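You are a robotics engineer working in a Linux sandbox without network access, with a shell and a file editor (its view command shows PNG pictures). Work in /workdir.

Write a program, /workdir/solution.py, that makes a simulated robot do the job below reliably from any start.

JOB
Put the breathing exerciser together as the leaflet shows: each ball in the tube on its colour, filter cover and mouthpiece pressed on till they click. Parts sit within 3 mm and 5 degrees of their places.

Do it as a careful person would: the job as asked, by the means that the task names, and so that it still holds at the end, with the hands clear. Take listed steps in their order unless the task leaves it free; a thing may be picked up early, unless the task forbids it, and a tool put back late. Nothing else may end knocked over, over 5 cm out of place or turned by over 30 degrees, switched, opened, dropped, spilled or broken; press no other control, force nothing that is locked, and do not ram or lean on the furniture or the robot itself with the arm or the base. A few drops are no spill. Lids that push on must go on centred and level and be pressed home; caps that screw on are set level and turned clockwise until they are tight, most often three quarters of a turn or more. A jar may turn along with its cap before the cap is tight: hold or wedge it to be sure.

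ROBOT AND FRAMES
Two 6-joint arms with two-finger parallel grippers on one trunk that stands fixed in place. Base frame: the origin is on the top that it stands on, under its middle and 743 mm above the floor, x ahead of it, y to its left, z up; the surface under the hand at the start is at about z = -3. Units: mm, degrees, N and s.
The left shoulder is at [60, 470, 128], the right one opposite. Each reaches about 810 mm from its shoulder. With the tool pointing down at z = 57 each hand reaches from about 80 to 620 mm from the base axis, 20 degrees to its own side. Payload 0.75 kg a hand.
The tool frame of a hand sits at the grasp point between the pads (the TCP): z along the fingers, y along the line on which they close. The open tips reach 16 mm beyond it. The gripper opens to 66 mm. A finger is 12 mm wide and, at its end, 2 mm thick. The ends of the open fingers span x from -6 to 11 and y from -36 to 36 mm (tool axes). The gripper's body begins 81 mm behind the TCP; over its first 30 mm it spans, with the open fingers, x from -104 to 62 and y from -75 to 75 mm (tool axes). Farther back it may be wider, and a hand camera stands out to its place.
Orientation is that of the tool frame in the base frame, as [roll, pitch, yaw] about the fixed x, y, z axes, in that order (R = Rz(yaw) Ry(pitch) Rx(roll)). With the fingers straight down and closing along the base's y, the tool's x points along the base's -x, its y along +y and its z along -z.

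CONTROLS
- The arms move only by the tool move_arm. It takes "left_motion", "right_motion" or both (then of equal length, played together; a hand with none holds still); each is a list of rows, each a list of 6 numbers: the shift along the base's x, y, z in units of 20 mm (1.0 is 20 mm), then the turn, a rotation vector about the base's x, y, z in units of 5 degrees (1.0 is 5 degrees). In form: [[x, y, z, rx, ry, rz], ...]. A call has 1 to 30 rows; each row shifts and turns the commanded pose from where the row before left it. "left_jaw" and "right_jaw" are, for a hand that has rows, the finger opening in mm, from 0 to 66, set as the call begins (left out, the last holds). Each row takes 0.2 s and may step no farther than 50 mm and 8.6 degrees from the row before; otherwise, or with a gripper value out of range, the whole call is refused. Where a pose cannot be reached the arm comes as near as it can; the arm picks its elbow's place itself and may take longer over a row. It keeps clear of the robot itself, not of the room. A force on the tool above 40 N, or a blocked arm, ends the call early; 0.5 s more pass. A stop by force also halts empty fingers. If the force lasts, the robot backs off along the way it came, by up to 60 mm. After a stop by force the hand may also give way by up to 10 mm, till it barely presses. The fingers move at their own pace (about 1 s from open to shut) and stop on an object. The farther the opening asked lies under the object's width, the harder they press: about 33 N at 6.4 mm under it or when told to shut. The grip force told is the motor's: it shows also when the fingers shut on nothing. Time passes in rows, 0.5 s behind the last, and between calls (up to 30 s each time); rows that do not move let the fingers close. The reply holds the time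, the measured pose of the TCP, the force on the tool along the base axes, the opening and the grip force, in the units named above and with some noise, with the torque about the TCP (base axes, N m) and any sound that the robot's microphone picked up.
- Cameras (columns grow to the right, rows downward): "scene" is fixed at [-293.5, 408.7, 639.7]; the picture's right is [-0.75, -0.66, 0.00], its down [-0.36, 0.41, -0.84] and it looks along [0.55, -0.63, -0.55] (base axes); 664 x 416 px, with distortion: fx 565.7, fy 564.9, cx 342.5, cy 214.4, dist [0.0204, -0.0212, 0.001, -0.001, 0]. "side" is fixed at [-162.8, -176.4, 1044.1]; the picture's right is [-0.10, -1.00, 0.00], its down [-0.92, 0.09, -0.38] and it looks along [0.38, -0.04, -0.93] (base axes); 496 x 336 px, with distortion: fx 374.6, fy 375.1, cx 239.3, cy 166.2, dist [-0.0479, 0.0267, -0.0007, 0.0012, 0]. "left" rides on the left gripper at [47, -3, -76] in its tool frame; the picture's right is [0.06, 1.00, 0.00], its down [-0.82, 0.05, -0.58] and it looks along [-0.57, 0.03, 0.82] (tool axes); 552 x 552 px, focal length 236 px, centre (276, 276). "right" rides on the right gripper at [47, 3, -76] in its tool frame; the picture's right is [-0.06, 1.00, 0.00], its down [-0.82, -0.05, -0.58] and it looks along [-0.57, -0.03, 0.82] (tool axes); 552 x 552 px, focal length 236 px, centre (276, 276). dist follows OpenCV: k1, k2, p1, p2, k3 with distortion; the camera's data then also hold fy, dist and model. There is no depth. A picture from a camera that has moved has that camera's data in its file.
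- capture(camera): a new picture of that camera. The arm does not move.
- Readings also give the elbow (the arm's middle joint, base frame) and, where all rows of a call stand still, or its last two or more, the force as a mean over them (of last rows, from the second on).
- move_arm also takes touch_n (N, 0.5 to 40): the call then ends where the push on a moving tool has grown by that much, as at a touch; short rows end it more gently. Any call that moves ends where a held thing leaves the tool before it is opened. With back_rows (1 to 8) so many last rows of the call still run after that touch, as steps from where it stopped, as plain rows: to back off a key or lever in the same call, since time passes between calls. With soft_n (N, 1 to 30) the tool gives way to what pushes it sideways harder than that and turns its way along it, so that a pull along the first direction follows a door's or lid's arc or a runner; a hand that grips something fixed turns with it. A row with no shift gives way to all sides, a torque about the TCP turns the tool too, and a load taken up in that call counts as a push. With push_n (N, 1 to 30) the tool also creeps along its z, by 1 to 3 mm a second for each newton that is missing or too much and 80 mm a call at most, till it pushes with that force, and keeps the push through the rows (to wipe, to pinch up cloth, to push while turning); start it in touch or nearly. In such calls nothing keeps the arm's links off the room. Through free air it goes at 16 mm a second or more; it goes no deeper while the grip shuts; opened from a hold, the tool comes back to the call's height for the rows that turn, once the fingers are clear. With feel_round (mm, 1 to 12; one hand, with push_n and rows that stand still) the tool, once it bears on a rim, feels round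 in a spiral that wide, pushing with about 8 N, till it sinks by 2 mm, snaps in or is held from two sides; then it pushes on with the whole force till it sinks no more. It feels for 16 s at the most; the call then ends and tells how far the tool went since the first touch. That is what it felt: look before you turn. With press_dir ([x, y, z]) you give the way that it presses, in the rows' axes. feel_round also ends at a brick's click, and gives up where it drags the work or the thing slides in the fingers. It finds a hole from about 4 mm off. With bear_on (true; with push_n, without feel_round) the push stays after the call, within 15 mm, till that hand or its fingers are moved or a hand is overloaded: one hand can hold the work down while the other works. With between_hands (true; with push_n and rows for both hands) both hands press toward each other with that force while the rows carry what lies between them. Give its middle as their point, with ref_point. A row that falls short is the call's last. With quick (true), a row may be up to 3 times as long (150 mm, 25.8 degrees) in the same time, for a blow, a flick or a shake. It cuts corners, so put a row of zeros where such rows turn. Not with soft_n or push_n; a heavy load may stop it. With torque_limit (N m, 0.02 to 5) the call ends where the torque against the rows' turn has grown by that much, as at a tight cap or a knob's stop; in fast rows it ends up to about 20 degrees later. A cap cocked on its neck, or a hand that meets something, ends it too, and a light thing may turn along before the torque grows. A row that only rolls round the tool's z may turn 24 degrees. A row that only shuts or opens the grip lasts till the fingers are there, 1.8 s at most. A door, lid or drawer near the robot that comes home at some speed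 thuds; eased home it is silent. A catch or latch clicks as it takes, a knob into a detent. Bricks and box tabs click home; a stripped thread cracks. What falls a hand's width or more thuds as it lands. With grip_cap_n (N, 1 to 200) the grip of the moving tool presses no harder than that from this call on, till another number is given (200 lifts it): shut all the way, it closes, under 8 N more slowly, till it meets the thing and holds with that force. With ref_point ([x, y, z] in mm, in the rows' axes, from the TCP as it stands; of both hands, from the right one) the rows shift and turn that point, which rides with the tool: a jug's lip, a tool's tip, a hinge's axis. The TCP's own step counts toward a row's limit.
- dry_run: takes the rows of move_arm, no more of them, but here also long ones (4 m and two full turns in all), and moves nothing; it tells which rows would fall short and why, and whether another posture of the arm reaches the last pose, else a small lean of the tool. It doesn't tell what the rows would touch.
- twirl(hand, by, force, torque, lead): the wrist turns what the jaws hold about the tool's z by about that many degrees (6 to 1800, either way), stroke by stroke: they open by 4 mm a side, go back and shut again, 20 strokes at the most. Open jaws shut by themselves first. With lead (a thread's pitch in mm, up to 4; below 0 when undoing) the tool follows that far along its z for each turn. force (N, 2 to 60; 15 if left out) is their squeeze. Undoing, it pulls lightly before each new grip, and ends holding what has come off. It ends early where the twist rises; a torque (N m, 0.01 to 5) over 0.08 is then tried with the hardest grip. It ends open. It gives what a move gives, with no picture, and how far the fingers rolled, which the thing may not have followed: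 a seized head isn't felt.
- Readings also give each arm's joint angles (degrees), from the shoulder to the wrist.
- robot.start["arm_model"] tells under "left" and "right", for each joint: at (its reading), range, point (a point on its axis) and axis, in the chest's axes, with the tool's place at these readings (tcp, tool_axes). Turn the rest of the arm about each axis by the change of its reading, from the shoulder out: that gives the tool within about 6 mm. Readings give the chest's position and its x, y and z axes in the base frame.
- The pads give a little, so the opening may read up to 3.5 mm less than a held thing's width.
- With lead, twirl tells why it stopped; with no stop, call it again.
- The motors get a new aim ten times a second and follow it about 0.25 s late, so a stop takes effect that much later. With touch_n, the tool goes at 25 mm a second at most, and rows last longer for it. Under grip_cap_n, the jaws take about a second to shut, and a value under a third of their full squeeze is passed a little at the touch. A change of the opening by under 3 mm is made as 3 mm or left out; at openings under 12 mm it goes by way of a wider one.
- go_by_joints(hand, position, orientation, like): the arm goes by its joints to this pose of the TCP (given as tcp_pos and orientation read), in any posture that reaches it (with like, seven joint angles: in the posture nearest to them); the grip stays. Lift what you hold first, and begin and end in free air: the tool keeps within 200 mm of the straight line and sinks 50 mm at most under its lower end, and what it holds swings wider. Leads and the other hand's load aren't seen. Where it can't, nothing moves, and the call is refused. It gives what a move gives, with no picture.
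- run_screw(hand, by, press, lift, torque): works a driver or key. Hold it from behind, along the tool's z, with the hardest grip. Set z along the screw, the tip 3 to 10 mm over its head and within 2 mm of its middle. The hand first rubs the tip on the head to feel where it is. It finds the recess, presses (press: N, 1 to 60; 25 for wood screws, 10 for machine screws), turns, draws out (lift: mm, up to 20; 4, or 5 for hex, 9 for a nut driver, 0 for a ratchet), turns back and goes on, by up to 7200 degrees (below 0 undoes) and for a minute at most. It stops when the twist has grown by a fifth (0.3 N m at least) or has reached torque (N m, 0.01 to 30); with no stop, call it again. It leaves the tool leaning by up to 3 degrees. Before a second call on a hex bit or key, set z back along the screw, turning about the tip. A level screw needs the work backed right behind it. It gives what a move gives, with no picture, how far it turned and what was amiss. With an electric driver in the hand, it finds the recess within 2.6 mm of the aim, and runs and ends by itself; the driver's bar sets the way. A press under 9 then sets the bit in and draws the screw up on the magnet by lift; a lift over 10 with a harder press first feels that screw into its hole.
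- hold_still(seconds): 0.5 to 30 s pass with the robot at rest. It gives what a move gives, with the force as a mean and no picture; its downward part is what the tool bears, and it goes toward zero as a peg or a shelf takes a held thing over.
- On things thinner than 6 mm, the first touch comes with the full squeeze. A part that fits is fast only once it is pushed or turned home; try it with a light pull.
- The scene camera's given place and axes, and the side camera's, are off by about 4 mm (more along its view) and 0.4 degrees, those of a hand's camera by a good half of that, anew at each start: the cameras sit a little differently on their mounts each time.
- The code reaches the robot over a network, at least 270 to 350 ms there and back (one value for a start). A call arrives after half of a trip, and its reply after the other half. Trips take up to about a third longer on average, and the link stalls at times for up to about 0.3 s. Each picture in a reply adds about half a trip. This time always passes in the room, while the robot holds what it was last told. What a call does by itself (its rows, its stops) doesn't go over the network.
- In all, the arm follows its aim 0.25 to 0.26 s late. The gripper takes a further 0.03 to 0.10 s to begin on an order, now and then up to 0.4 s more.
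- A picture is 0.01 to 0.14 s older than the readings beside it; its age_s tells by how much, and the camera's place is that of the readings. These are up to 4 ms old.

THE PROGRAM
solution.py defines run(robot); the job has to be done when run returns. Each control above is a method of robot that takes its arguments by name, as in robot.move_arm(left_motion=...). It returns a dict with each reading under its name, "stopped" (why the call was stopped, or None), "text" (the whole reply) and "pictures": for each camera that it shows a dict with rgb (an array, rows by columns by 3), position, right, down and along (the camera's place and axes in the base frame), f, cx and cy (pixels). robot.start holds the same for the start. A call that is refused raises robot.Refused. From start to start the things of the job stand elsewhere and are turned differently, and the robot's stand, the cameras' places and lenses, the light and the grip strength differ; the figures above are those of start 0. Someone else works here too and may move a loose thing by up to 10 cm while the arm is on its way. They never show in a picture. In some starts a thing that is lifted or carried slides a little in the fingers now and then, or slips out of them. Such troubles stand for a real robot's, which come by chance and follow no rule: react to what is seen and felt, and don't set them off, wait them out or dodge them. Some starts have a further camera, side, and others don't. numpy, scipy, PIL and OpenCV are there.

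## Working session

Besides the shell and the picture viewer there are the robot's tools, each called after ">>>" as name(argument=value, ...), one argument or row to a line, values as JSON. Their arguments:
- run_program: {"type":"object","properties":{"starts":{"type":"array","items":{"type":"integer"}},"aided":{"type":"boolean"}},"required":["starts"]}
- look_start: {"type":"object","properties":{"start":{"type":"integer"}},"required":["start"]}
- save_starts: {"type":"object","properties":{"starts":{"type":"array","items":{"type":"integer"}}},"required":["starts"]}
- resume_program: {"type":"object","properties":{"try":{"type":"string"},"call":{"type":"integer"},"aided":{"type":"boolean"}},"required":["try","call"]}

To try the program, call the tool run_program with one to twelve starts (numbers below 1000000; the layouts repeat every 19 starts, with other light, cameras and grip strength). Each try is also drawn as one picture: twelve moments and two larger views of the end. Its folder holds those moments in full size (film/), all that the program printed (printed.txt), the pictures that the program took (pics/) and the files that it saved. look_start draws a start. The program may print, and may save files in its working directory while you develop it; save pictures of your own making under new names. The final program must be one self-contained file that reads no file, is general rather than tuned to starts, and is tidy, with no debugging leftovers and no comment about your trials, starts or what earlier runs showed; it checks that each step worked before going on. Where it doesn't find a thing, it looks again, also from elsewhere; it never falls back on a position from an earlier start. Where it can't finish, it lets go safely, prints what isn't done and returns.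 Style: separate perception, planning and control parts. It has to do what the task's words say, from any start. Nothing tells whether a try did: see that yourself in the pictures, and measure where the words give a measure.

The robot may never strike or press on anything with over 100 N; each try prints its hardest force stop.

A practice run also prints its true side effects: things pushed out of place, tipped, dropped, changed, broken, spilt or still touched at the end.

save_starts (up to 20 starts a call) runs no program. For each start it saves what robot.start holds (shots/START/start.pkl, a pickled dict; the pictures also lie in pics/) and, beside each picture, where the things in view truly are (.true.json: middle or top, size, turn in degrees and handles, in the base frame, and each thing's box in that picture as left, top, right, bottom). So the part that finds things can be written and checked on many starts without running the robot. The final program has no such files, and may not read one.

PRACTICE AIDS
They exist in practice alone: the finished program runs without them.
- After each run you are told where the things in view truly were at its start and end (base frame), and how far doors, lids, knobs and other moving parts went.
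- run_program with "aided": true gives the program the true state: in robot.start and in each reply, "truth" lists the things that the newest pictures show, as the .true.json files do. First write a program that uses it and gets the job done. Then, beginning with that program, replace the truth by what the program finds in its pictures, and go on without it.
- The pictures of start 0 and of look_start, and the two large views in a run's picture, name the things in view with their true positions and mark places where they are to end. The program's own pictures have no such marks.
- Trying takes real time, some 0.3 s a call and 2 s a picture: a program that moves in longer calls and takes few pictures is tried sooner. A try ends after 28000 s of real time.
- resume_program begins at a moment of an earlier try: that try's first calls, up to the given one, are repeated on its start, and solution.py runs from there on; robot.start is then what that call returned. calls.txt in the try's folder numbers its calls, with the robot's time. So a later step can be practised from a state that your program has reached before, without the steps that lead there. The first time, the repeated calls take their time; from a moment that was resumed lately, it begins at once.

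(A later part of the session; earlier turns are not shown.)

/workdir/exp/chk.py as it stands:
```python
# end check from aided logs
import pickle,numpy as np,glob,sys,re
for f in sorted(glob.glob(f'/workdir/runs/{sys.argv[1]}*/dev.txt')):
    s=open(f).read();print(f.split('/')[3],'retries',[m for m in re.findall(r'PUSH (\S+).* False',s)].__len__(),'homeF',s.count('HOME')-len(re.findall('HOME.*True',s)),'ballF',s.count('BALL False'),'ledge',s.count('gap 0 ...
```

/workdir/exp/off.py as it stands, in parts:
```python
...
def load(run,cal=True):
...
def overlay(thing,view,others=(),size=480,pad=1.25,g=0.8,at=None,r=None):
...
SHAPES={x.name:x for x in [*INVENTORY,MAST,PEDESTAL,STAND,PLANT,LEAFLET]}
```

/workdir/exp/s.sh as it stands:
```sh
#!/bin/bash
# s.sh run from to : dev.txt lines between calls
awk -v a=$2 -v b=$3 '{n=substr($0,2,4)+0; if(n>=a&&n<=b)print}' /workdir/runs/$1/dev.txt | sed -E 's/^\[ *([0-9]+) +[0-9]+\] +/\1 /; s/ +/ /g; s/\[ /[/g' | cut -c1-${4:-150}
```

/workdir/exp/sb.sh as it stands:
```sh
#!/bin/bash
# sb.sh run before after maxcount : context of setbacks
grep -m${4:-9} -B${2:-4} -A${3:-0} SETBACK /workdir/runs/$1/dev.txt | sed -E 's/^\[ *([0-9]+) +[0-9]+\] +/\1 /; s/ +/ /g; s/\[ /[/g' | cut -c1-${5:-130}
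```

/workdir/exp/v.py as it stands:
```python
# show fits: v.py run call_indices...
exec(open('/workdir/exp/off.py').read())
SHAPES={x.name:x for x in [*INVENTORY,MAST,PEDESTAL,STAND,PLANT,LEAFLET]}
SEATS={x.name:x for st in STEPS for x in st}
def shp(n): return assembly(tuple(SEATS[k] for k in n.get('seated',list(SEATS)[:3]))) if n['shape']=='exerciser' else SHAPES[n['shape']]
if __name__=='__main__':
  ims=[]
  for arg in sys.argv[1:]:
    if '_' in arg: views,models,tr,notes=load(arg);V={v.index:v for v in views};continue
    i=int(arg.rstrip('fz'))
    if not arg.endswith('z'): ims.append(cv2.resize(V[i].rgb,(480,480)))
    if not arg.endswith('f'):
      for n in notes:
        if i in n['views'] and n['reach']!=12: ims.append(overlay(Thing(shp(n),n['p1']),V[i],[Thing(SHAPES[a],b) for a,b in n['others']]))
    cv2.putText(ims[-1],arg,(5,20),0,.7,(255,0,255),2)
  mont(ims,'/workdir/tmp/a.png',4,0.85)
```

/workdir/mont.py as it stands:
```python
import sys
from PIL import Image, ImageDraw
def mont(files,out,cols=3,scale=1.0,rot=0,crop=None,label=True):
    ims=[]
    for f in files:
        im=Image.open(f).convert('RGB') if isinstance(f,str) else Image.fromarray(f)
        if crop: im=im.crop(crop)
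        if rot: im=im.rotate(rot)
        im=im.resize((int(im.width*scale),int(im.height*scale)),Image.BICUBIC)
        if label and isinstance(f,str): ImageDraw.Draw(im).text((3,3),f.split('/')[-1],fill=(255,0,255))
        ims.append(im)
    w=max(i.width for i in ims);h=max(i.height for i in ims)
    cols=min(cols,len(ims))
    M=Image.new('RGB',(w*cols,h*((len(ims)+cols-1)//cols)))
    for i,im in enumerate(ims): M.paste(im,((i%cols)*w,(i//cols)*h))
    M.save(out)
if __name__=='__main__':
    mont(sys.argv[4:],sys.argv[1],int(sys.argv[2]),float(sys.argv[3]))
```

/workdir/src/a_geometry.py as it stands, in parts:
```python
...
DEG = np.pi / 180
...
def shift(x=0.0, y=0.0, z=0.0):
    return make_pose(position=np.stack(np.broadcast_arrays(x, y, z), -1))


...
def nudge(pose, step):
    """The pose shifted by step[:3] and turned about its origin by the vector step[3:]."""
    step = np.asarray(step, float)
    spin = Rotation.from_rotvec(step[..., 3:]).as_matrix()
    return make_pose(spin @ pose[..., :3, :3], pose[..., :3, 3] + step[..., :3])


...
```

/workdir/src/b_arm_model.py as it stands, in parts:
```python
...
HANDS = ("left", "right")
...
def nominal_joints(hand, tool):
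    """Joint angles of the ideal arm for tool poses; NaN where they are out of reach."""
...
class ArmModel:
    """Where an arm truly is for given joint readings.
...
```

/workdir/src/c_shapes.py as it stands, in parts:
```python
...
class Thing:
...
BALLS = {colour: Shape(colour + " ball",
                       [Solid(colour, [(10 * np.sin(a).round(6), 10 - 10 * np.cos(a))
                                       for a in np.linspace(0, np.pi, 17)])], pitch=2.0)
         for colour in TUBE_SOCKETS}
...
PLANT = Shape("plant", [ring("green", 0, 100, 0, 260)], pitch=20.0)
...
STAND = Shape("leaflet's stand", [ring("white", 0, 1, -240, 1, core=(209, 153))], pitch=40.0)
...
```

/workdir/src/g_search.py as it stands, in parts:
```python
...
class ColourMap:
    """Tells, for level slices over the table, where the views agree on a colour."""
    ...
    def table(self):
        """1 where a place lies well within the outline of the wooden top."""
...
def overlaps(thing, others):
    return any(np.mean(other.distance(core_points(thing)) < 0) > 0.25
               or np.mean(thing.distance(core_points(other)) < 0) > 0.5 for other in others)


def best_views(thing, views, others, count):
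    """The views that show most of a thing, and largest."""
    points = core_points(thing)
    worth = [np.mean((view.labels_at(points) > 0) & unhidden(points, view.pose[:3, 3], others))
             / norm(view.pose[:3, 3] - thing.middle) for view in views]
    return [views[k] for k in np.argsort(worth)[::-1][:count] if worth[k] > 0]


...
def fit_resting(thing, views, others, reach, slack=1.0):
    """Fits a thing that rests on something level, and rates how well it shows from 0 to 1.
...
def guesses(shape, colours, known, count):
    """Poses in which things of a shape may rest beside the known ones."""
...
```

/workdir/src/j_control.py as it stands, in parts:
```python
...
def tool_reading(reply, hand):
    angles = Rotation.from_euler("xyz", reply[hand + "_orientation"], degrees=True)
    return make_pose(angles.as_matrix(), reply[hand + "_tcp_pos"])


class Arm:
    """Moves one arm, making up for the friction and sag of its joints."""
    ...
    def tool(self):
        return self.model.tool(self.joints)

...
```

>>> run_program(
  starts=[1900,1901,1902,1903,1904,1905,1906,1907,1908,1909,1910,1911],
  aided=true,
)

```text
start 1900: the program ran to its end; ended at 642 s after 409 calls; force stops 0; side effects: none; picture: runs/018_start1900/film.png
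truly, at the start (base frame, mm): exerciser base middle [132.0, -222.0, 4.0], turned 131.0 degrees; clear tube middle [210.0, 105.0, 41.0], turned -156.0 degrees; red ball middle [331.0, -147.0, 1.0], turned -120.0 degrees; clear tube middle [381.0, -153.0, 5.0], turned 2.0 degrees; yellow ball middle [182.0, -21.0, 1.0], turned 43.0 degrees; clear tube middle [313.0, 77.0, 41.0], turned -33.0 degrees; green ball middle [501.0, 13.0, 1.0], turned -59.0 degrees; top bridge middle [219.0, -582.0, 2.0], turned -84.0 degrees; filter middle [274.0, -82.0, 3.0], turned -135.0 degrees; filter cover middle [304.0, -381.0, 13.0], turned 62.0 degrees; mouthpiece middle [341.0, -196.0, 4.0], turned 35.0 degrees; drying board middle [404.0, 19.0, 2.0], turned -102.0 degrees; exerciser leaflet middle [544.0, -262.0, 124.0], turned -102.0 degrees
truly, at the end (base frame, mm): exerciser base middle [132.0, -222.0, 4.0], turned 131.0 degrees; clear tube middle [116.0, -216.0, 53.0], turned -165.0 degrees; red ball middle [176.0, -284.0, 13.0], turned -105.0 degrees; clear tube middle [145.0, -250.0, 53.0], turned 154.0 degrees; yellow ball middle [145.0, -249.0, 13.0], turned 96.0 degrees; clear tube middle [175.0, -284.0, 53.0], turned -30.0 degrees; green ball middle [116.0, -215.0, 13.0], turned 52.0 degrees; top bridge middle [146.0, -250.0, 104.0], turned 131.0 degrees; filter middle [74.0, -169.0, 15.0], turned 147.0 degrees; filter cover middle [74.0, -169.0, 26.0], turned 180.0 degrees; mouthpiece middle [74.0, -169.0, 58.0], turned 161.0 degrees; exerciser leaflet middle [544.0, -262.0, 124.0], turned -102.0 degrees
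The exerciser is put together.

start 1901: the program ran to its end; ended at 628 s after 414 calls; force stops 0; side effects: none; picture: runs/018_start1901/film.png
truly, at the start (base frame, mm): exerciser base middle [254.0, -63.0, 8.0], turned -18.0 degrees; clear tube middle [254.0, 370.0, 45.0], turned -140.0 degrees; red ball middle [232.0, 156.0, 5.0], turned -46.0 degrees; clear tube middle [306.0, 283.0, 45.0], turned -60.0 degrees; yellow ball middle [372.0, 72.0, 5.0], turned 158.0 degrees; clear tube middle [230.0, 262.0, 45.0], turned 172.0 degrees; green ball middle [410.0, 14.0, 5.0], turned 55.0 degrees; top bridge middle [466.0, -92.0, 6.0], turned -145.0 degrees; filter middle [390.0, -223.0, 7.0], turned 136.0 degrees; filter cover middle [256.0, -257.0, 17.0], turned 135.0 degrees; mouthpiece middle [317.0, -362.0, 8.0], turned 61.0 degrees; drying board middle [471.0, 295.0, 6.0], turned -93.0 degrees; exerciser leaflet middle [657.0, 36.0, 127.0], turned -93.0 degrees
truly, at the end (base frame, mm): exerciser base middle [254.0, -64.0, 8.0], turned -18.0 degrees; clear tube middle [228.0, -47.0, 57.0], turned -126.0 degrees; red ball middle [185.0, -32.0, 17.0], turned -19.0 degrees; clear tube middle [186.0, -32.0, 57.0], turned -123.0 degrees; yellow ball middle [227.0, -46.0, 17.0], turned 180.0 degrees; clear tube middle [271.0, -61.0, 57.0], turned 165.0 degrees; green ball middle [270.0, -61.0, 17.0], turned 2.0 degrees; top bridge middle [228.0, -46.0, 108.0], turned 162.0 degrees; filter middle [330.0, -81.0, 19.0], turned -116.0 degrees; filter cover middle [331.0, -81.0, 29.0], turned -66.0 degrees; mouthpiece middle [331.0, -81.0, 62.0], turned -49.0 degrees; drying board middle [471.0, 295.0, 6.0], turned -93.0 degrees
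The exerciser is put together.

start 1902: the program ran to its end; ended at 923 s after 633 calls; force stops 0; side effects: none; picture: runs/018_start1902/film.png
truly, at the start (base frame, mm): exerciser base middle [301.0, -96.0, 5.0], turned 13.0 degrees; clear tube middle [338.0, 198.0, 42.0], turned -110.0 degrees; red ball middle [360.0, 348.0, 2.0], turned 20.0 degrees; clear tube middle [237.0, 34.0, 42.0], turned -87.0 degrees; yellow ball middle [614.0, 270.0, 2.0], turned 97.0 degrees; clear tube middle [466.0, 0.0, 42.0], turned 154.0 degrees; green ball middle [360.0, 50.0, 2.0], turned -119.0 degrees; top bridge middle [311.0, -469.0, 3.0], turned -40.0 degrees; filter middle [526.0, -312.0, 4.0], turned -144.0 degrees; filter cover middle [380.0, -272.0, 14.0], turned 7.0 degrees; mouthpiece middle [593.0, -333.0, 5.0], turned 119.0 degrees; drying board middle [450.0, 179.0, 3.0], turned -87.0 degrees; exerciser leaflet middle [667.0, -64.0, 124.0], turned -86.0 degrees
truly, at the end (base frame, mm): exerciser base middle [301.0, -96.0, 5.0], turned 13.0 degrees; clear tube middle [227.0, -106.0, 54.0], turned -152.0 degrees; red ball middle [225.0, -105.0, 14.0], turned -33.0 degrees; clear tube middle [314.0, -85.0, 54.0], turned -91.0 degrees; yellow ball middle [270.0, -94.0, 14.0], turned 33.0 degrees; clear tube middle [270.0, -95.0, 54.0], turned 118.0 degrees; green ball middle [314.0, -84.0, 14.0], turned -156.0 degrees; top bridge middle [270.0, -95.0, 105.0], turned 13.0 degrees; filter middle [376.0, -70.0, 16.0], turned 29.0 degrees; filter cover middle [376.0, -70.0, 26.0], turned 8.0 degrees; mouthpiece middle [376.0, -70.0, 57.0], turned -6.0 degrees; pot of basil middle [632.0, 480.0, 117.0], turned -75.0 degrees
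Looking again: the mouthpiece doesn't go home.
Looking again: the mouthpiece isn't where it was.
The exerciser is put together.

start 1903: the program ran to its end; ended at 732 s after 495 calls; force stops 0; side effects: none; picture: runs/018_start1903/film.png
truly, at the start (base frame, mm): exerciser base middle [227.0, -155.0, 6.0], turned -37.0 degrees; clear tube middle [305.0, 342.0, 43.0], turned -98.0 degrees; red ball middle [433.0, -36.0, 3.0], turned -69.0 degrees; clear tube middle [364.0, 42.0, 43.0], turned -97.0 degrees; yellow ball middle [289.0, 221.0, 3.0], turned -5.0 degrees; clear tube middle [176.0, 138.0, 43.0], turned -87.0 degrees; green ball middle [382.0, 237.0, 11.0], turned 68.0 degrees; top bridge middle [446.0, -418.0, 4.0], turned 93.0 degrees; filter middle [366.0, -342.0, 5.0], turned -45.0 degrees; filter cover middle [297.0, -357.0, 15.0], turned -88.0 degrees; mouthpiece middle [99.0, -302.0, 6.0], turned -31.0 degrees; drying board middle [383.0, 177.0, 4.0], turned -92.0 degrees; exerciser leaflet middle [570.0, -73.0, 125.0], turned -91.0 degrees
truly, at the end (base frame, mm): exerciser base middle [230.0, -159.0, 6.0], turned -36.0 degrees; clear tube middle [210.0, -135.0, 55.0], turned -132.0 degrees; clear tube middle [174.0, -109.0, 55.0], turned -122.0 degrees; yellow ball middle [210.0, -135.0, 15.0], turned -62.0 degrees; clear tube middle [246.0, -162.0, 55.0], turned -96.0 degrees; green ball middle [247.0, -163.0, 15.0], turned 30.0 degrees; top bridge middle [210.0, -135.0, 106.0], turned 145.0 degrees; filter middle [298.0, -198.0, 17.0], turned 64.0 degrees; filter cover middle [298.0, -198.0, 27.0], turned -94.0 degrees; mouthpiece middle [298.0, -198.0, 59.0], turned -33.0 degrees; pot of basil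 middle [581.0, 467.0, 118.0], turned -79.0 degrees; drying board middle [383.0, 177.0, 4.0], turned -92.0 degrees
The exerciser is put together.

start 1904: the program ran to its end; ended at 1276 s after 688 calls; force stops 0; side effects: none; picture: runs/018_start1904/film.png
truly, at the start (base frame, mm): exerciser base middle [385.0, -65.0, 9.0], turned -96.0 degrees; clear tube middle [274.0, 14.0, 46.0], turned 1.0 degrees; red ball middle [531.0, 5.0, 6.0], turned 149.0 degrees; clear tube middle [502.0, -73.0, 46.0], turned -23.0 degrees; yellow ball middle [370.0, 179.0, 6.0], turned 155.0 degrees; clear tube middle [371.0, 93.0, 46.0], turned -68.0 degrees; green ball middle [636.0, 152.0, 6.0], turned 46.0 degrees; top bridge middle [522.0, -450.0, 7.0], turned 58.0 degrees; filter middle [460.0, -144.0, 8.0], turned -123.0 degrees; filter cover middle [331.0, -275.0, 18.0], turned -90.0 degrees; mouthpiece middle [222.0, -145.0, 9.0], turned -169.0 degrees; drying board middle [491.0, 176.0, 7.0], turned -95.0 degrees; exerciser leaflet middle [667.0, -90.0, 128.0], turned -95.0 degrees
truly, at the end (base frame, mm): exerciser base middle [385.0, -65.0, 9.0], turned -96.0 degrees; clear tube middle [391.0, -81.0, 58.0], turned -33.0 degrees; red ball middle [400.0, 10.0, 18.0], turned 131.0 degrees; clear tube middle [396.0, -36.0, 58.0], turned 30.0 degrees; yellow ball middle [396.0, -36.0, 18.0], turned 109.0 degrees; clear tube middle [401.0, 9.0, 58.0], turned -70.0 degrees; green ball middle [636.0, 152.0, 6.0], turned 46.0 degrees; top bridge middle [522.0, -450.0, 7.0], turned 58.0 degrees; filter middle [460.0, -144.0, 8.0], turned -123.0 degrees; filter cover middle [331.0, -275.0, 18.0], turned -90.0 degrees; mouthpiece middle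 [222.0, -145.0, 9.0], turned -169.0 degrees
Not done: the green ball isn't in its place; the bridge isn't in its place; the filter isn't in its place; the filter cover isn't in its place; the mouthpiece isn't in its place.

start 1905: the program ran to its end; ended at 706 s after 475 calls; force stops 0; side effects: none; picture: runs/018_start1905/film.png
truly, at the start (base frame, mm): exerciser base middle [239.0, 79.0, 9.0], turned -140.0 degrees; clear tube middle [314.0, 294.0, 46.0], turned 29.0 degrees; red ball middle [257.0, 314.0, 6.0], turned 53.0 degrees; clear tube middle [496.0, 403.0, 54.0], turned 123.0 degrees; yellow ball middle [407.0, 89.0, 6.0], turned 105.0 degrees; clear tube middle [485.0, 322.0, 54.0], turned -151.0 degrees; green ball middle [459.0, 176.0, 6.0], turned -55.0 degrees; top bridge middle [299.0, -255.0, 7.0], turned -116.0 degrees; filter middle [427.0, 2.0, 8.0], turned 48.0 degrees; filter cover middle [373.0, -127.0, 18.0], turned 174.0 degrees; mouthpiece middle [176.0, -259.0, 9.0], turned -89.0 degrees; drying board middle [432.0, 339.0, 7.0], turned -98.0 degrees; exerciser leaflet middle [588.0, 45.0, 128.0], turned -95.0 degrees
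truly, at the end (base frame, mm): exerciser base middle [240.0, 79.0, 9.0], turned -141.0 degrees; clear tube middle [317.0, -89.0, 10.0], turned 166.0 degrees; red ball middle [300.0, 121.0, 18.0], turned -5.0 degrees; clear tube middle [234.0, 63.0, 58.0], turned 70.0 degrees; yellow ball middle [269.0, 92.0, 18.0], turned 11.0 degrees; clear tube middle [269.0, 91.0, 58.0], turned 71.0 degrees; green ball middle [233.0, 64.0, 18.0], turned -123.0 degrees; top bridge middle [268.0, 90.0, 109.0], turned -141.0 degrees; filter middle [185.0, 23.0, 20.0], turned 60.0 degrees; filter cover middle [185.0, 23.0, 30.0], turned 147.0 degrees; mouthpiece middle [185.0, 24.0, 62.0], turned -67.0 degrees; drying board middle [432.0, 339.0, 7.0], turned -98.0 degrees
Looking again: there is no free way.
Looking again: the bridge isn't where it was.
The exerciser is put together.

start 1906: the program ran to its end; ended at 823 s after 539 calls; force stops 0; side effects: none; picture: runs/018_start1906/film.png
truly, at the start (base frame, mm): exerciser base middle [446.0, 5.0, 8.0], turned 64.0 degrees; clear tube middle [263.0, 181.0, 45.0], turned -86.0 degrees; red ball middle [282.0, 355.0, 5.0], turned -49.0 degrees; clear tube middle [472.0, 401.0, 9.0], turned -9.0 degrees; yellow ball middle [292.0, 91.0, 5.0], turned 135.0 degrees; clear tube middle [629.0, 272.0, 45.0], turned 72.0 degrees; green ball middle [414.0, 166.0, 13.0], turned 116.0 degrees; top bridge middle [485.0, -329.0, 6.0], turned 100.0 degrees; filter middle [192.0, -403.0, 7.0], turned 84.0 degrees; filter cover middle [381.0, -297.0, 17.0], turned 159.0 degrees; mouthpiece middle [290.0, -177.0, 9.0], turned -59.0 degrees; drying board middle [474.0, 235.0, 6.0], turned -98.0 degrees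; exerciser leaflet middle [634.0, -42.0, 128.0], turned -98.0 degrees
truly, at the end (base frame, mm): exerciser base middle [448.0, 3.0, 8.0], turned 63.0 degrees; clear tube middle [447.0, 20.0, 57.0], turned -90.0 degrees; red ball middle [406.0, -60.0, 17.0], turned -95.0 degrees; clear tube middle [427.0, -20.0, 57.0], turned 64.0 degrees; yellow ball middle [427.0, -20.0, 17.0], turned 116.0 degrees; clear tube middle [406.0, -60.0, 57.0], turned 42.0 degrees; green ball middle [446.0, 21.0, 17.0], turned 47.0 degrees; top bridge middle [427.0, -21.0, 108.0], turned 63.0 degrees; filter middle [476.0, 76.0, 19.0], turned 107.0 degrees; filter cover middle [476.0, 76.0, 30.0], turned -152.0 degrees; mouthpiece middle [476.0, 76.0, 61.0], turned -15.0 degrees; drying board middle [474.0, 235.0, 6.0], turned -98.0 degrees
The exerciser is put together.

start 1907: the program ran to its end; ended at 613 s after 406 calls; force stops 0; side effects: none; picture: runs/018_start1907/film.png
truly, at the start (base frame, mm): exerciser base middle [218.0, -42.0, 3.0], turned -168.0 degrees; clear tube middle [254.0, 230.0, 48.0], turned -81.0 degrees; red ball middle [501.0, 326.0, 0.0], turned 18.0 degrees; clear tube middle [431.0, 295.0, 40.0], turned -130.0 degrees; yellow ball middle [368.0, 106.0, 0.0], turned 176.0 degrees; clear tube middle [368.0, -25.0, 40.0], turned -60.0 degrees; green ball middle [346.0, 49.0, 0.0], turned 27.0 degrees; top bridge middle [234.0, -460.0, 1.0], turned -3.0 degrees; filter middle [345.0, -242.0, 2.0], turned -35.0 degrees; filter cover middle [474.0, -297.0, 12.0], turned 105.0 degrees; mouthpiece middle [448.0, -227.0, 4.0], turned -97.0 degrees; drying board middle [256.0, 233.0, 1.0], turned -83.0 degrees; exerciser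 leaflet middle [564.0, 0.0, 123.0], turned -79.0 degrees
truly, at the end (base frame, mm): exerciser base middle [217.0, -42.0, 3.0], turned -168.0 degrees; clear tube middle [292.0, -35.0, 52.0], turned -40.0 degrees; red ball middle [291.0, -34.0, 12.0], turned 1.0 degrees; clear tube middle [204.0, -54.0, 52.0], turned -129.0 degrees; yellow ball middle [249.0, -43.0, 12.0], turned -144.0 degrees; clear tube middle [248.0, -44.0, 52.0], turned -46.0 degrees; green ball middle [204.0, -53.0, 12.0], turned -27.0 degrees; top bridge middle [248.0, -44.0, 103.0], turned 11.0 degrees; filter middle [143.0, -65.0, 14.0], turned -65.0 degrees; filter cover middle [142.0, -66.0, 25.0], turned 22.0 degrees; mouthpiece middle [142.0, -66.0, 57.0], turned -134.0 degrees; pot of basil middle [476.0, 525.0, 115.0], turned -67.0 degrees; drying board middle [256.0, 233.0, 1.0], turned -83.0 degrees
The exerciser is put together.

start 1908: the program ran to its end; ended at 707 s after 431 calls; force stops 0; side effects: none; picture: runs/018_start1908/film.png
truly, at the start (base frame, mm): exerciser base middle [245.0, -44.0, 6.0], turned 83.0 degrees; clear tube middle [407.0, 268.0, 51.0], turned -42.0 degrees; red ball middle [172.0, 251.0, 3.0], turned 53.0 degrees; clear tube middle [425.0, 34.0, 6.0], turned -180.0 degrees; yellow ball middle [365.0, -184.0, 3.0], turned -15.0 degrees; clear tube middle [397.0, -16.0, 43.0], turned -11.0 degrees; green ball middle [403.0, 322.0, 3.0], turned 66.0 degrees; top bridge middle [194.0, -348.0, 4.0], turned 103.0 degrees; filter middle [445.0, -256.0, 5.0], turned -123.0 degrees; filter cover middle [580.0, -287.0, 15.0], turned 140.0 degrees; mouthpiece middle [389.0, -68.0, 6.0], turned -174.0 degrees; drying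 board middle [443.0, 185.0, 4.0], turned -92.0 degrees; exerciser leaflet middle [626.0, -25.0, 125.0], turned -91.0 degrees
truly, at the end (base frame, mm): exerciser base middle [246.0, -45.0, 6.0], turned 83.0 degrees; clear tube middle [240.0, -29.0, 55.0], turned -88.0 degrees; red ball middle [228.0, -118.0, 15.0], turned 22.0 degrees; clear tube middle [234.0, -73.0, 55.0], turned -128.0 degrees; yellow ball middle [234.0, -73.0, 15.0], turned 24.0 degrees; clear tube middle [228.0, -118.0, 55.0], turned 1.0 degrees; green ball middle [239.0, -28.0, 15.0], turned 61.0 degrees; top bridge middle [234.0, -73.0, 106.0], turned -97.0 degrees; filter middle [248.0, 33.0, 17.0], turned 146.0 degrees; filter cover middle [248.0, 33.0, 27.0], turned -46.0 degrees; mouthpiece middle [248.0, 33.0, 59.0], turned 86.0 degrees
The exerciser is put together.

start 1909: the program ran to its end; ended at 831 s after 564 calls; force stops 0; side effects: none; picture: runs/018_start1909/film.png
truly, at the start (base frame, mm): exerciser base middle [358.0, -60.0, 5.0], turned -163.0 degrees; clear tube middle [193.0, 178.0, 42.0], turned -179.0 degrees; red ball middle [303.0, 138.0, 2.0], turned 176.0 degrees; clear tube middle [88.0, 199.0, 42.0], turned 151.0 degrees; yellow ball middle [165.0, -48.0, 2.0], turned -46.0 degrees; clear tube middle [119.0, 30.0, 42.0], turned -66.0 degrees; green ball middle [250.0, 31.0, 2.0], turned -95.0 degrees; top bridge middle [483.0, -312.0, 3.0], turned 71.0 degrees; filter middle [360.0, 110.0, 4.0], turned -59.0 degrees; filter cover middle [320.0, -198.0, 14.0], turned 86.0 degrees; mouthpiece middle [391.0, -161.0, 6.0], turned -142.0 degrees; drying board middle [362.0, 284.0, 3.0], turned -85.0 degrees; exerciser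 leaflet middle [581.0, 51.0, 125.0], turned -85.0 degrees
truly, at the end (base frame, mm): exerciser base middle [357.0, -61.0, 5.0], turned -164.0 degrees; clear tube middle [389.0, -60.0, 54.0], turned 125.0 degrees; red ball middle [432.0, -46.0, 14.0], turned -89.0 degrees; clear tube middle [432.0, -47.0, 54.0], turned 153.0 degrees; yellow ball middle [387.0, -60.0, 14.0], turned -79.0 degrees; clear tube middle [345.0, -72.0, 54.0], turned -61.0 degrees; green ball middle [345.0, -73.0, 14.0], turned -150.0 degrees; top bridge middle [389.0, -59.0, 105.0], turned 16.0 degrees; filter middle [285.0, -91.0, 16.0], turned -55.0 degrees; filter cover middle [285.0, -90.0, 27.0], turned 109.0 degrees; mouthpiece middle [285.0, -90.0, 59.0], turned 167.0 degrees; drying board middle [362.0, 284.0, 3.0], turned -85.0 degrees; pot of basil middle [538.0, 589.0, 117.0], turned -73.0 degrees
The exerciser is put together.

start 1910: the program ran to its end; ended at 793 s after 525 calls; force stops 0; side effects: none; picture: runs/018_start1910/film.png
truly, at the start (base frame, mm): exerciser base middle [278.0, -96.0, 4.0], turned -88.0 degrees; clear tube middle [223.0, 205.0, 41.0], turned 114.0 degrees; red ball middle [276.0, 336.0, 1.0], turned 128.0 degrees; clear tube middle [463.0, 363.0, 41.0], turned 112.0 degrees; yellow ball middle [410.0, -14.0, 1.0], turned -44.0 degrees; clear tube middle [334.0, 27.0, 5.0], turned -177.0 degrees; green ball middle [482.0, 259.0, 1.0], turned -180.0 degrees; top bridge middle [223.0, -391.0, 2.0], turned -180.0 degrees; filter middle [471.0, -341.0, 3.0], turned 140.0 degrees; filter cover middle [376.0, -310.0, 13.0], turned -41.0 degrees; mouthpiece middle [455.0, -273.0, 5.0], turned 162.0 degrees;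 drying board middle [398.0, 188.0, 2.0], turned -88.0 degrees; exerciser leaflet middle [599.0, -67.0, 124.0], turned -89.0 degrees
truly, at the end (base frame, mm): exerciser base middle [278.0, -98.0, 4.0], turned -89.0 degrees; clear tube middle [284.0, -23.0, 53.0], turned 117.0 degrees; red ball middle [284.0, -22.0, 13.0], turned 72.0 degrees; clear tube middle [285.0, -67.0, 53.0], turned -52.0 degrees; yellow ball middle [284.0, -68.0, 13.0], turned 3.0 degrees; clear tube middle [286.0, -112.0, 53.0], turned 15.0 degrees; green ball middle [288.0, -112.0, 13.0], turned 97.0 degrees; top bridge middle [286.0, -68.0, 104.0], turned -89.0 degrees; filter cover middle [288.0, -176.0, 26.0], turned -15.0 degrees; mouthpiece middle [288.0, -175.0, 57.0], turned -75.0 degrees; pot of basil middle [589.0, 484.0, 116.0], turned -76.0 degrees; drying board middle [398.0, 188.0, 2.0], turned -88.0 degrees
The exerciser is put together.

start 1911: the program ran to its end; ended at 684 s after 437 calls; force stops 0; side effects: none; picture: runs/018_start1911/film.png
truly, at the start (base frame, mm): exerciser base middle [272.0, -34.0, 10.0], turned -75.0 degrees; clear tube middle [288.0, 380.0, 47.0], turned -34.0 degrees; red ball middle [228.0, 139.0, 7.0], turned -160.0 degrees; clear tube middle [435.0, 308.0, 11.0], turned 104.0 degrees; yellow ball middle [142.0, -130.0, 7.0], turned 134.0 degrees; clear tube middle [158.0, 53.0, 47.0], turned -116.0 degrees; green ball middle [79.0, 88.0, 7.0], turned -170.0 degrees; top bridge middle [265.0, -202.0, 8.0], turned 9.0 degrees; filter middle [411.0, 10.0, 9.0], turned -79.0 degrees; filter cover middle [398.0, -95.0, 19.0], turned 64.0 degrees; mouthpiece middle [336.0, -344.0, 10.0], turned 141.0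 degrees; exerciser leaflet middle [544.0, 22.0, 130.0], turned -80.0 degrees; drying board middle [310.0, 228.0, 8.0], turned -76.0 degrees
truly, at the end (base frame, mm): exerciser base middle [271.0, -36.0, 10.0], turned -76.0 degrees; clear tube middle [282.0, -48.0, 59.0], turned -68.0 degrees; red ball middle [261.0, 40.0, 19.0], turned 151.0 degrees; clear tube middle [271.0, -5.0, 59.0], turned -63.0 degrees; yellow ball middle [272.0, -4.0, 19.0], turned 172.0 degrees; clear tube middle [260.0, 39.0, 59.0], turned -100.0 degrees; green ball middle [282.0, -47.0, 19.0], turned 37.0 degrees; top bridge middle [272.0, -4.0, 110.0], turned 104.0 degrees; filter middle [298.0, -109.0, 21.0], turned -44.0 degrees; filter cover middle [297.0, -110.0, 32.0], turned 12.0 degrees; mouthpiece middle [297.0, -109.0, 63.0], turned -67.0 degrees; pot of basil middle [448.0, 553.0, 122.0], turned -68.0 degrees; drying board middle [310.0, 228.0, 8.0], turned -76.0 degrees
Looking again: the filter cover isn't where it was.
The exerciser is put together.
```

```bash
cd /workdir && python exp/chk.py 018; python - <<'E'
import pickle,numpy as np
L=pickle.load(open('/workdir/runs/018_start1905/log.pkl','rb'));last=None
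for i,(n,k,r) in enumerate(L):
    T=sorted(tuple(t['centre']) for t in r.get('truth') or [] if 'tube' in t['name'])
    if i>135 and len(T)==3 and (last is None or abs(np.array(T)-last).max()>2): print(i,n,T,r.get('heard'));last=np.array(T)
E
exp/sb.sh 018_start1905 12 3 1
```

```text
018_start1900 retries 1 homeF 0 ballF 0 ledge 0 picks 11
018_start1901 retries 0 homeF 1 ballF 0 ledge 0 picks 10
018_start1902 retries 9 homeF 0 ballF 0 ledge 0 picks 12
018_start1903 retries 3 homeF 0 ballF 0 ledge 0 picks 10
018_start1904 retries 0 homeF 0 ballF 10 ledge 0 picks 5
018_start1905 retries 2 homeF 0 ballF 0 ledge 0 picks 12
018_start1906 retries 0 homeF 0 ballF 0 ledge 0 picks 14
018_start1907 retries 0 homeF 0 ballF 0 ledge 0 picks 10
018_start1908 retries 0 homeF 0 ballF 0 ledge 0 picks 12
018_start1909 retries 5 homeF 0 ballF 0 ledge 0 picks 11
018_start1910 retries 5 homeF 0 ballF 0 ledge 0 picks 11
018_start1911 retries 0 homeF 0 ballF 0 ledge 0 picks 12
136 move_arm [(234.0, 63.0, 58.0), (269.0, 91.0, 72.0), (304.0, 120.0, 58.0)] None
139 move_arm [(234.0, 63.0, 58.0), (268.0, 91.0, 69.0), (304.0, 120.0, 58.0)] None
140 move_arm [(234.0, 63.0, 58.0), (268.0, 91.0, 66.0), (304.0, 120.0, 58.0)] None
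141 move_arm [(234.0, 63.0, 58.0), (269.0, 91.0, 63.0), (304.0, 120.0, 58.0)] None
143 move_arm [(234.0, 63.0, 58.0), (269.0, 90.0, 59.0), (304.0, 120.0, 58.0)] None
262 move_arm [(234.0, 62.0, 58.0), (268.0, 90.0, 58.0), (304.0, 119.0, 61.0)] None
264 move_arm [(234.0, 62.0, 58.0), (269.0, 91.0, 58.0), (306.0, 122.0, 89.0)] None
265 move_arm [(234.0, 62.0, 58.0), (269.0, 91.0, 58.0), (299.0, -13.0, 92.0)] None
267 move_arm [(234.0, 62.0, 58.0), (269.0, 91.0, 58.0), (308.0, 123.0, 80.0)] None
268 move_arm [(234.0, 62.0, 58.0), (269.0, 91.0, 58.0), (311.0, 127.0, 72.0)] None
271 move_arm [(234.0, 62.0, 58.0), (269.0, 91.0, 58.0), (311.0, 123.0, 72.0)] None
272 move_arm [(234.0, 64.0, 58.0), (269.0, 91.0, 58.0), (313.0, 129.0, 74.0)] None
278 move_arm [(235.0, 65.0, 58.0), (269.0, 91.0, 58.0), (314.0, 129.0, 77.0)] None
279 move_arm [(234.0, 63.0, 58.0), (269.0, 91.0, 58.0), (333.0, 15.0, 90.0)] None
281 move_arm [(234.0, 63.0, 58.0), (269.0, 91.0, 58.0), (319.0, -89.0, 10.0)] None
266 fit exerciser [240.1 81. 56.1] d [-0.2 0.6 -0.5] [0. 0.1 0.2] 0.68
267 travel right [268. 93.7 160.1] err [-0.2 -1. 0.1 -0. -0. 0. ] 0.1s
269 fit bridge held [268.4 94.3 135.8] d [0.1 0.2 0.3] [0.3 0.3 -0.2] 1.00
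273 home_in 4 [0. 0.6 0.9 -0. -0. -0.1]
274 sink/press 0 [268.5 94.2 114.6] F [-0.7 -1.6 1. ] gap 36.7
275 sink/press 0 [268.7 94.8 114.3] F [2.7 7.7 9.6] gap 36.7
277 fit bridge held [268.8 96.4 126.8] d [-0.5 0.2 1.5] [2.9 -3.3 -1.4] 0.69
277 fit bridge held [269.8 96.5 124.9] d [0.4 0.2 -0.4] [6.4 -8.1 0.1] 0.98
278 PUSH bridge False short 16.4 [3.9 4.9] 5
279 travel right [298.8 -10.5 171.1] err [-1.4 0.2 -2.4 -0.1 -0.2 0. ] 0.0s
280 fit bridge held [295.2 -12.8 151.7] d [-0.2 -0.2 0.1] [-0.5 -0.2 -0.1] 0.98
280 fit exerciser [240. 80.3 56.4] d [-0.1 -0.7 0.4] [-0. -0.1 -0.1] 0.66
280 SETBACK there is no free way
281 travel right [272.5 -199.7 55.8] err [0.4 0.9 2.1 0.2 0.2 -0.1] 0.1s
282 fit bridge held [271. -199. 40.6] d [0.6 -0. 0. ] [0. -9.9 -0.1] 0.99
285 home_in 3 [-0.5 0.2 -0.5 0.3 0.2 0.3]
```

```bash
cd /workdir && exp/s.sh 018_start1905 244 266 120; python - <<'E'
import pickle,numpy as np
L=pickle.load(open('/workdir/runs/018_start1905/log.pkl','rb'));last=None
for i in range(254,266):
    print(i,[(t['centre'],t['tilt'],t['yaw']) for t in L[i][2]['truth'] if any(x in t['name'] for x in ('base','bridge')) or 'tube' in t['name'] and t['centre'][0]>290])
E
python exp/v.py 018_start1905 266f 269f 280f $(grep HOME runs/018_start1905/dev.txt | grep bridge | cut -c2-4)f
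```

```text
246 home_in 7 [-0.1 -0.9 -1.1 -0.1 0.1 0.1]
247 sink/press 0 [268.4 92.2 113.1] F [0.5 0.7 -0.7] gap 36.7
248 sink/press 0 [268.4 92.2 113.1] F [-0.9 -4.7 -1.8] gap 36.7
249 sink/press 0 [268.7 94.2 113.7] F [-1.2 -1.6 0.3] gap 36.7
250 sink/press 0 [269.1 93.6 112.1] F [-1.6 -5. -1.4] gap 36.7
251 sink/press 0 [268.8 93.2 109.8] F [1.2 3.2 2.3] gap 36.7
252 sink/press 0 [268.3 93.6 110. ] F [-0.2 -1.2 0.6] gap 36.7
253 sink/press 0 [269.3 94.1 108.4] F [2.2 3.5 3.9] gap 36.7
254 sink/press 0 [269.2 93. 107.3] F [-0.2 -0.6 3. ] gap 36.7
255 sink/press 0 [269. 92.9 106.4] F [-0.6 -1.5 3.4] gap 36.7
256 sink/press 0 [268.7 93.2 106.3] F [1. 2.5 6.2] gap 36.7
257 sink/press 0 [269. 94.1 106.2] F [1.5 6.1 11.6] gap 36.7
258 sink/press 3 [268.8 92.8 106.1] F [-1.2 -3.8 10. ] gap 36.7
259 sink/press 3 [268.6 92.6 106. ] F [-1. -1.4 13.1] gap 36.7
260 sink/press 3 [268.5 92.5 105.9] F [-0.6 -3.9 15.7] gap 36.7
261 sink/press 3 [268.3 92.4 105.7] F [-0.6 -3.5 18.4] gap 37.0
263 fit bridge held [269.4 93.5 119.6] d [0.5 0.3 -0.3] [1.7 -1.9 0.3] 0.97
264 PUSH bridge False short 34.1 [1.1 2.1] 18
265 travel right [260.8 -41.9 174.3] err [0.5 1. -3. -0.2 0.1 -0. ] 0.1s
266 fit bridge held [261.6 -41.8 153.7] d [-0.8 -0.7 0.1] [-0.2 -0.5 0.1] 0.99
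266 fit exerciser [240.1 81. 56.1] d [-0.2 0.6 -0.5] [0. 0.1 0.2] 0.68
254 [([240.0, 79.0, 9.0], 0, -141.0), ([304.0, 120.0, 58.0], 0, 10.0), ([268.0, 89.0, 113.0], 3, -140.0)]
255 [([240.0, 79.0, 9.0], 0, -141.0), ([304.0, 119.0, 58.0], 1, 10.0), ([268.0, 89.0, 112.0], 4, -140.0)]
256 [([240.0, 79.0, 9.0], 0, -141.0), ([304.0, 119.0, 58.0], 0, 10.0), ([268.0, 89.0, 112.0], 4, -140.0)]
257 [([240.0, 79.0, 9.0], 0, -141.0), ([304.0, 120.0, 58.0], 0, 10.0), ([268.0, 90.0, 112.0], 3, -140.0)]
258 [([240.0, 79.0, 9.0], 0, -141.0), ([304.0, 119.0, 58.0], 1, 9.0), ([268.0, 89.0, 112.0], 4, -141.0)]
259 [([240.0, 78.0, 9.0], 0, -141.0), ([304.0, 119.0, 58.0], 1, 9.0), ([268.0, 89.0, 112.0], 3, -141.0)]
260 [([240.0, 78.0, 9.0], 0, -141.0), ([304.0, 119.0, 58.0], 1, 9.0), ([268.0, 89.0, 112.0], 3, -141.0)]
261 [([240.0, 78.0, 9.0], 0, -141.0), ([303.0, 119.0, 58.0], 1, 9.0), ([267.0, 89.0, 112.0], 3, -141.0)]
262 [([240.0, 78.0, 9.0], 0, -141.0), ([304.0, 119.0, 61.0], 1, 9.0), ([267.0, 89.0, 115.0], 3, -141.0)]
263 [([240.0, 78.0, 9.0], 0, -141.0), ([304.0, 119.0, 61.0], 0, 9.0), ([268.0, 90.0, 115.0], 3, -141.0)]
264 [([240.0, 78.0, 9.0], 0, -141.0), ([306.0, 122.0, 89.0], 3, 9.0), ([268.0, 91.0, 143.0], 4, -141.0)]
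265 [([240.0, 78.0, 9.0], 0, -141.0), ([299.0, -13.0, 92.0], 4, 9.0), ([261.0, -44.0, 149.0], 1, -141.0)]
```

View /workdir/tmp/a.png

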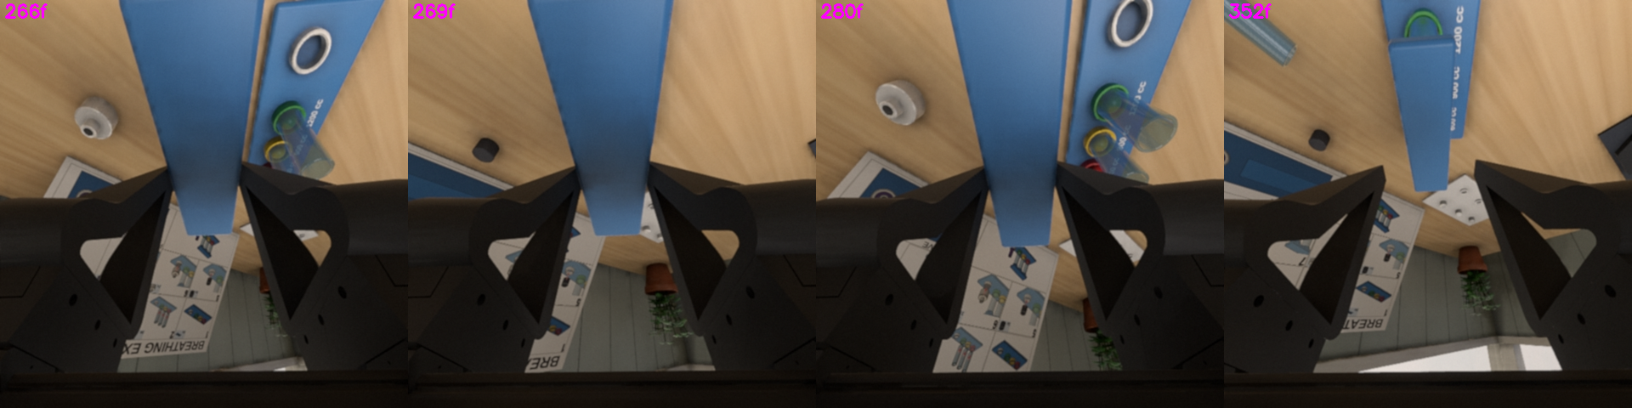

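```bash
cd /workdir && exp/s.sh 018_start1905 232 243 120; python - <<'E'
import pickle,numpy as np,glob,re
L=pickle.load(open('/workdir/runs/018_start1905/log.pkl','rb'));last=None
for i in list(range(242,256))+[257,261,262]:
    print(i,*[f"{[int(x) for x in t['centre']]}t{t['tilt']}" for t in L[i][2]['truth'] if any(x in t['name'] for x in ('tube','bridge'))],L[i][2]['right_orientation'],L[i][2]['right_moment'])
for f in sorted(glob.glob('runs/01[478]*/dev.txt')):
    s=open(f).read().split('PICK bridge')[-1].split('PUSH bridge')
    if len(s)>1: print(f[5:-8],s[0].count('sink/press 0'),s[0].count('sink/press 3'),s[1].split()[:3:2],end=' | ')
E
```

```text
232 gap 29 36.7 31.8
234 fit bridge held [301.3 -252.7 40. ] d [0.4 0. 0.5] [0.1 -0.1 -0. ] 0.99
235 travel right [261.8 -42.1 173.1] err [0.5 0.2 0.1 0.2 0.2 -0.1] 0.1s
236 fit bridge held [263.9 -41.3 156.3] d [0.5 0.5 0. ] [-0.1 0.3 0. ] 0.98
236 fit exerciser [240.3 80.5 56.6] d [0.8 0.9 1.1] [0.1 -0.1 -0.2] 0.74
237 travel right [267.6 92.5 160.8] err [-0.5 -1.7 -1.4 0.1 0. 0.1] 0.0s
239 fit bridge held [267.3 93.3 131.5] d [0.3 0.3 0.3] [0.1 0.7 -0.2] 0.96
242 [303, 120, 58]t1 [234, 62, 58]t1 [269, 91, 58]t0 [268, 90, 114]t1 [-179.7, 20.7, -140.6] [-0.01, 0.0, 0.0]
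243 [303, 119, 58]t2 [233, 61, 58]t2 [268, 90, 58]t2 [267, 88, 115]t1 [-179.3, 20.2, -140.6] [0.14, -0.08, 0.03]
244 [304, 120, 58]t0 [234, 63, 58]t0 [269, 91, 58]t0 [267, 91, 123]t1 [179.8, 21.2, -140.8] [-0.02, -0.02, -0.04]
245 [304, 120, 58]t0 [234, 63, 58]t0 [269, 91, 58]t0 [267, 89, 123]t1 [180.0, 21.0, -140.7] [0.06, -0.1, 0.01]
246 [304, 120, 58]t0 [234, 63, 58]t0 [269, 91, 58]t0 [267, 89, 119]t1 [-179.9, 20.8, -140.6] [0.08, -0.03, 0.01]
247 [304, 120, 58]t0 [234, 63, 58]t0 [269, 91, 58]t0 [267, 89, 119]t1 [-179.9, 20.8, -140.6] [-0.04, -0.02, -0.01]
248 [304, 120, 58]t0 [234, 63, 58]t0 [269, 91, 58]t0 [267, 89, 119]t1 [-179.9, 20.8, -140.6] [-0.11, 0.02, -0.02]
249 [304, 120, 58]t0 [234, 63, 58]t0 [269, 91, 58]t0 [268, 90, 120]t1 [179.8, 21.2, -140.7] [-0.11, 0.09, -0.02]
250 [304, 120, 58]t0 [234, 63, 58]t0 [269, 91, 58]t0 [268, 90, 118]t1 [179.8, 21.1, -141.3] [0.14, 0.0, 0.0]
251 [304, 120, 58]t0 [233, 62, 58]t1 [268, 91, 58]t0 [268, 89, 116]t1 [179.9, 21.0, -141.1] [-0.14, 0.05, -0.01]
252 [304, 120, 58]t0 [233, 62, 58]t1 [268, 91, 58]t0 [267, 90, 116]t1 [-179.9, 21.2, -140.8] [0.16, -0.01, -0.01]
253 [304, 120, 58]t0 [234, 62, 58]t0 [269, 91, 58]t0 [268, 90, 114]t2 [-179.7, 21.5, -140.3] [0.12, -0.18, -0.04]
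254 [304, 120, 58]t0 [234, 62, 58]t1 [269, 91, 58]t0 [268, 89, 113]t3 [-179.6, 21.2, -140.1] [0.27, -0.26, 0.06]
255 [304, 119, 58]t1 [234, 62, 58]t1 [269, 91, 58]t0 [268, 89, 112]t4 [-179.7, 21.1, -140.5] [0.18, -0.19, 0.06]
257 [304, 120, 58]t0 [234, 63, 58]t0 [269, 91, 58]t0 [268, 90, 112]t3 [179.8, 21.5, -140.8] [-0.21, 0.23, 0.0]
261 [303, 119, 58]t1 [233, 62, 58]t1 [268, 90, 58]t1 [267, 89, 112]t3 [180.0, 20.9, -140.9] [0.28, -0.1, 0.06]
262 [304, 119, 61]t1 [234, 62, 58]t1 [268, 90, 58]t0 [267, 89, 115]t3 [179.9, 20.8, -141.0] [-0.02, 0.03, 0.03]
014_start10 7 0 ['True', '-0.7'] | 014_start11 6 4 ['True', '2.9'] | 014_start12 6 0 ['True', '0.2'] | 014_start13 8 0 ['True', '-0.4'] | 014_start14 8 0 ['True', '0.3'] | 014_start15 7 0 ['True', '1.0'] | 014_start8 7 0 ['True', '0.5'] | 014_start9 11 0 ['True', '0.3'] | 017_start12 11 0 ['True', '-0.1'] | 017_start16 10 0 ['True', '1.0'] | 017_start17 7 0 ['True', '0.6'] | 017_start18 11 0 ['True', '-0.3'] | 017_start2 8 0 ['True', '0.7'] | 017_start3 9 0 ['True', '0.4'] | 017_start5 24 0 ['True', '0.5'] | 017_start6 8 0 ['True', '0.3'] | 018_start1900 7 0 ['True', '-0.1'] | 018_start1901 9 0 ['True', '1.5'] | 018_start1902 7 0 ['True', '0.9'] | 018_start1903 9 0 ['True', '1.0'] | 018_start1905 9 0 ['True', '0.5'] | 018_start1906 11 0 ['True', '2.9'] | 018_start1907 7 0 ['True', '0.2'] | 018_start1908 7 0 ['True', '0.8'] | 018_start1909 8 0 ['True', '2.2'] | 018_start1910 10 0 ['True', '-0.3'] | 018_start1911 12 0 ['True', '-0.6'] | 
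```

```bash
cd /workdir && cat > exp/jt.py <<'E'
exec(open('/workdir/exp/off.py').read())
def joints_log(run):
    L=pickle.load(open(f'/workdir/runs/{run}/log.pkl','rb'));out=[]
    C={h:ArmModel(h).tool(nominal_joints(h,tool_reading(L[0][2],h))+Arm.LEAD_AT_REST) for h in HANDS}
    for i,(n,k,r) in enumerate(L):
        if n!='move_arm': continue
        h='left' if 'left_motion' in k else 'right'
        for row in k[h+'_motion']: C[h]=nudge(C[h],np.array(row)*Arm.ROW_UNITS)
        out.append((i,h,nominal_joints(h,C[h]),nominal_joints(h,tool_reading(r,h)),len(k[h+'_motion']),r))
    return out
if __name__=='__main__':
    p=None
    for i,h,c,q,n,r in joints_log(sys.argv[1]):
        if int(sys.argv[2])<=i<=int(sys.argv[3]): print(i,n,'dc',(c-p[0])/DEG,'dq',(q-p[1])/DEG,'lead',(c-q)/DEG,r[h+'_tcp_pos'][2])
        p=c,q
E
python exp/jt.py 018_start1905 238 250 | sed -E 's/ +/ /g'; for f in runs/01[78]*/dev.txt; do echo -n "${f:5:-8}:$(grep -o 'home_in [0-9]*' $f | awk '{s+=$2;n++}END{printf "%.1f",s/n}') "; done
```

```text
238 2 dc [ 0.03 0.48 1.62 -0.14 -1.46 0.32] dq [ 0.19 0.86 0.48 -0.13 -0.77 0.46] lead [ 0.06 -0.09 -1.26 -0.39 0.24 -0.05] 144.6
240 1 dc [ 0.04 -0.38 1.02 -0.54 -0.98 -0.01] dq [ 0.04 -0. 0.39 -0.55 -0.62 -0.13] lead [ 0.06 -0.47 -0.64 -0.38 -0.12 0.06] 143.2
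241 1 dc [ 0.06 -0.43 1.42 -0.22 -1.06 0.46] dq [ 0.03 0. 1.83 -0.36 -1.49 0.4 ] lead [ 0.08 -0.9 -1.04 -0.24 0.31 0.12] 133.5
242 1 dc [ 0.04 -0.6 0.28 0.2 -0.21 0.05] dq [ 0.04 -0.11 0.5 0.01 -0.65 0.11] lead [ 0.08 -1.39 -1.26 -0.05 0.75 0.06] 132.2
243 1 dc [-0.02 -0.67 0.14 0.07 0.29 -0.09] dq [ 0.06 -0.01 -0.27 -0.03 0.92 0. ] lead [ 0.01 -2.05 -0.85 0.06 0.12 -0.02] 133.1
244 1 dc [-0.11 -0.42 -0.29 -0.01 -0.54 -0.09] dq [-0.01 -0.54 -0.26 0.14 -0.52 -0.02] lead [-0.09 -1.94 -0.88 -0.1 0.1 -0.09] 140.7
245 1 dc [-0.11 0.25 0.46 -0.12 0.39 -0.14] dq [-0.07 -0.08 0.16 0. 0.17 -0.14] lead [-0.13 -1.6 -0.57 -0.22 0.32 -0.09] 140.4
246 1 dc [ 0.02 0.34 0.24 -0.02 -0.39 0.24] dq [-0.03 -0.05 0.67 0.04 -0.41 -0.01] lead [-0.07 -1.22 -1.01 -0.28 0.34 0.15] 137.1
247 1 dc [ 0.07 0.15 0.25 -0.05 -0.42 0.17] dq [0. 0. 0. 0. 0. 0.] lead [ 0. -1.07 -0.76 -0.33 -0.08 0.33] 137.1
248 1 dc [ 0.07 0.17 0.24 -0.06 -0.41 0.17] dq [0. 0. 0. 0. 0. 0.] lead [ 0.07 -0.9 -0.52 -0.39 -0.49 0.5 ] 137.1
249 1 dc [ 0.04 0.19 0.23 -0.08 -0.4 0.19] dq [ 0.02 0.06 -0.13 -0.02 -0.41 0.1 ] lead [ 0.09 -0.77 -0.15 -0.45 -0.48 0.59] 137.7
250 1 dc [ 0.02 0.03 0.23 -0.07 0.13 0.09] dq [-0.01 0.07 0.16 -0.13 -0.02 0.63] lead [ 0.12 -0.8 -0.09 -0.38 -0.33 0.04] 136.1
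017_start12:3.8 017_start16:3.7 017_start17:3.7 017_start18:3.7 017_start2:3.8 017_start3:3.9 017_start5:3.8 017_start6:4.0 018_start1900:3.2 018_start1901:3.8 018_start1902:4.3 018_start1903:4.7 018_start1904:3.9 018_start1905:3.5 018_start1906:4.7 018_start1907:4.2 018_start1908:3.8 018_start1909:5.2 018_start1910:4.1 018_start1911:4.0 
```

```bash
cd /workdir && grep refresh runs/018_start1904/dev.txt | head -3 | grep -o "green ball[^t]*"; cat > exp/t_gb.py <<'E'
exec(open('/workdir/exp/off.py').read())
views,models,tr,notes=load('018_start1904');vs=views[:22]
K=[Thing(SHAPES[a],b) for a,b in notes[0]['others']];print([(k.shape.name,k.middle) for k in K if k.shape in (PLANT,STAND) or 'green' in k.shape.name])
B=BALLS['green'];cm=ColourMap(vs);K=[k for k in K if k.shape is not B]
t=Thing(B,shift(638,154,0));print('overlap',[k.shape.name for k in K if overlaps(t,[k])],'table',cm.table[int((154+780)/3),int((638+60)/3)])
for g in [*guesses(B,cm,K,1),t]:
    b=best_views(g,vs,K,5);f,r=fit_resting(g,b,K,9,1.5);print(g.middle,f.middle,round(r,2),len(b))
mont([overlay(f,v,K,pad=8) for v in b[:4]],'/workdir/tmp/a.png',4,0.7)
E
python exp/t_gb.py
```

```text
[("leaflet's stand", array([652.6 , -62.36, 136.45])), ('plant', array([699.05, 438.08, 134.05]))]
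overlap [] table 1
[638. 154.  10.] [640.45 150.75  11.05] 0.99 5
```

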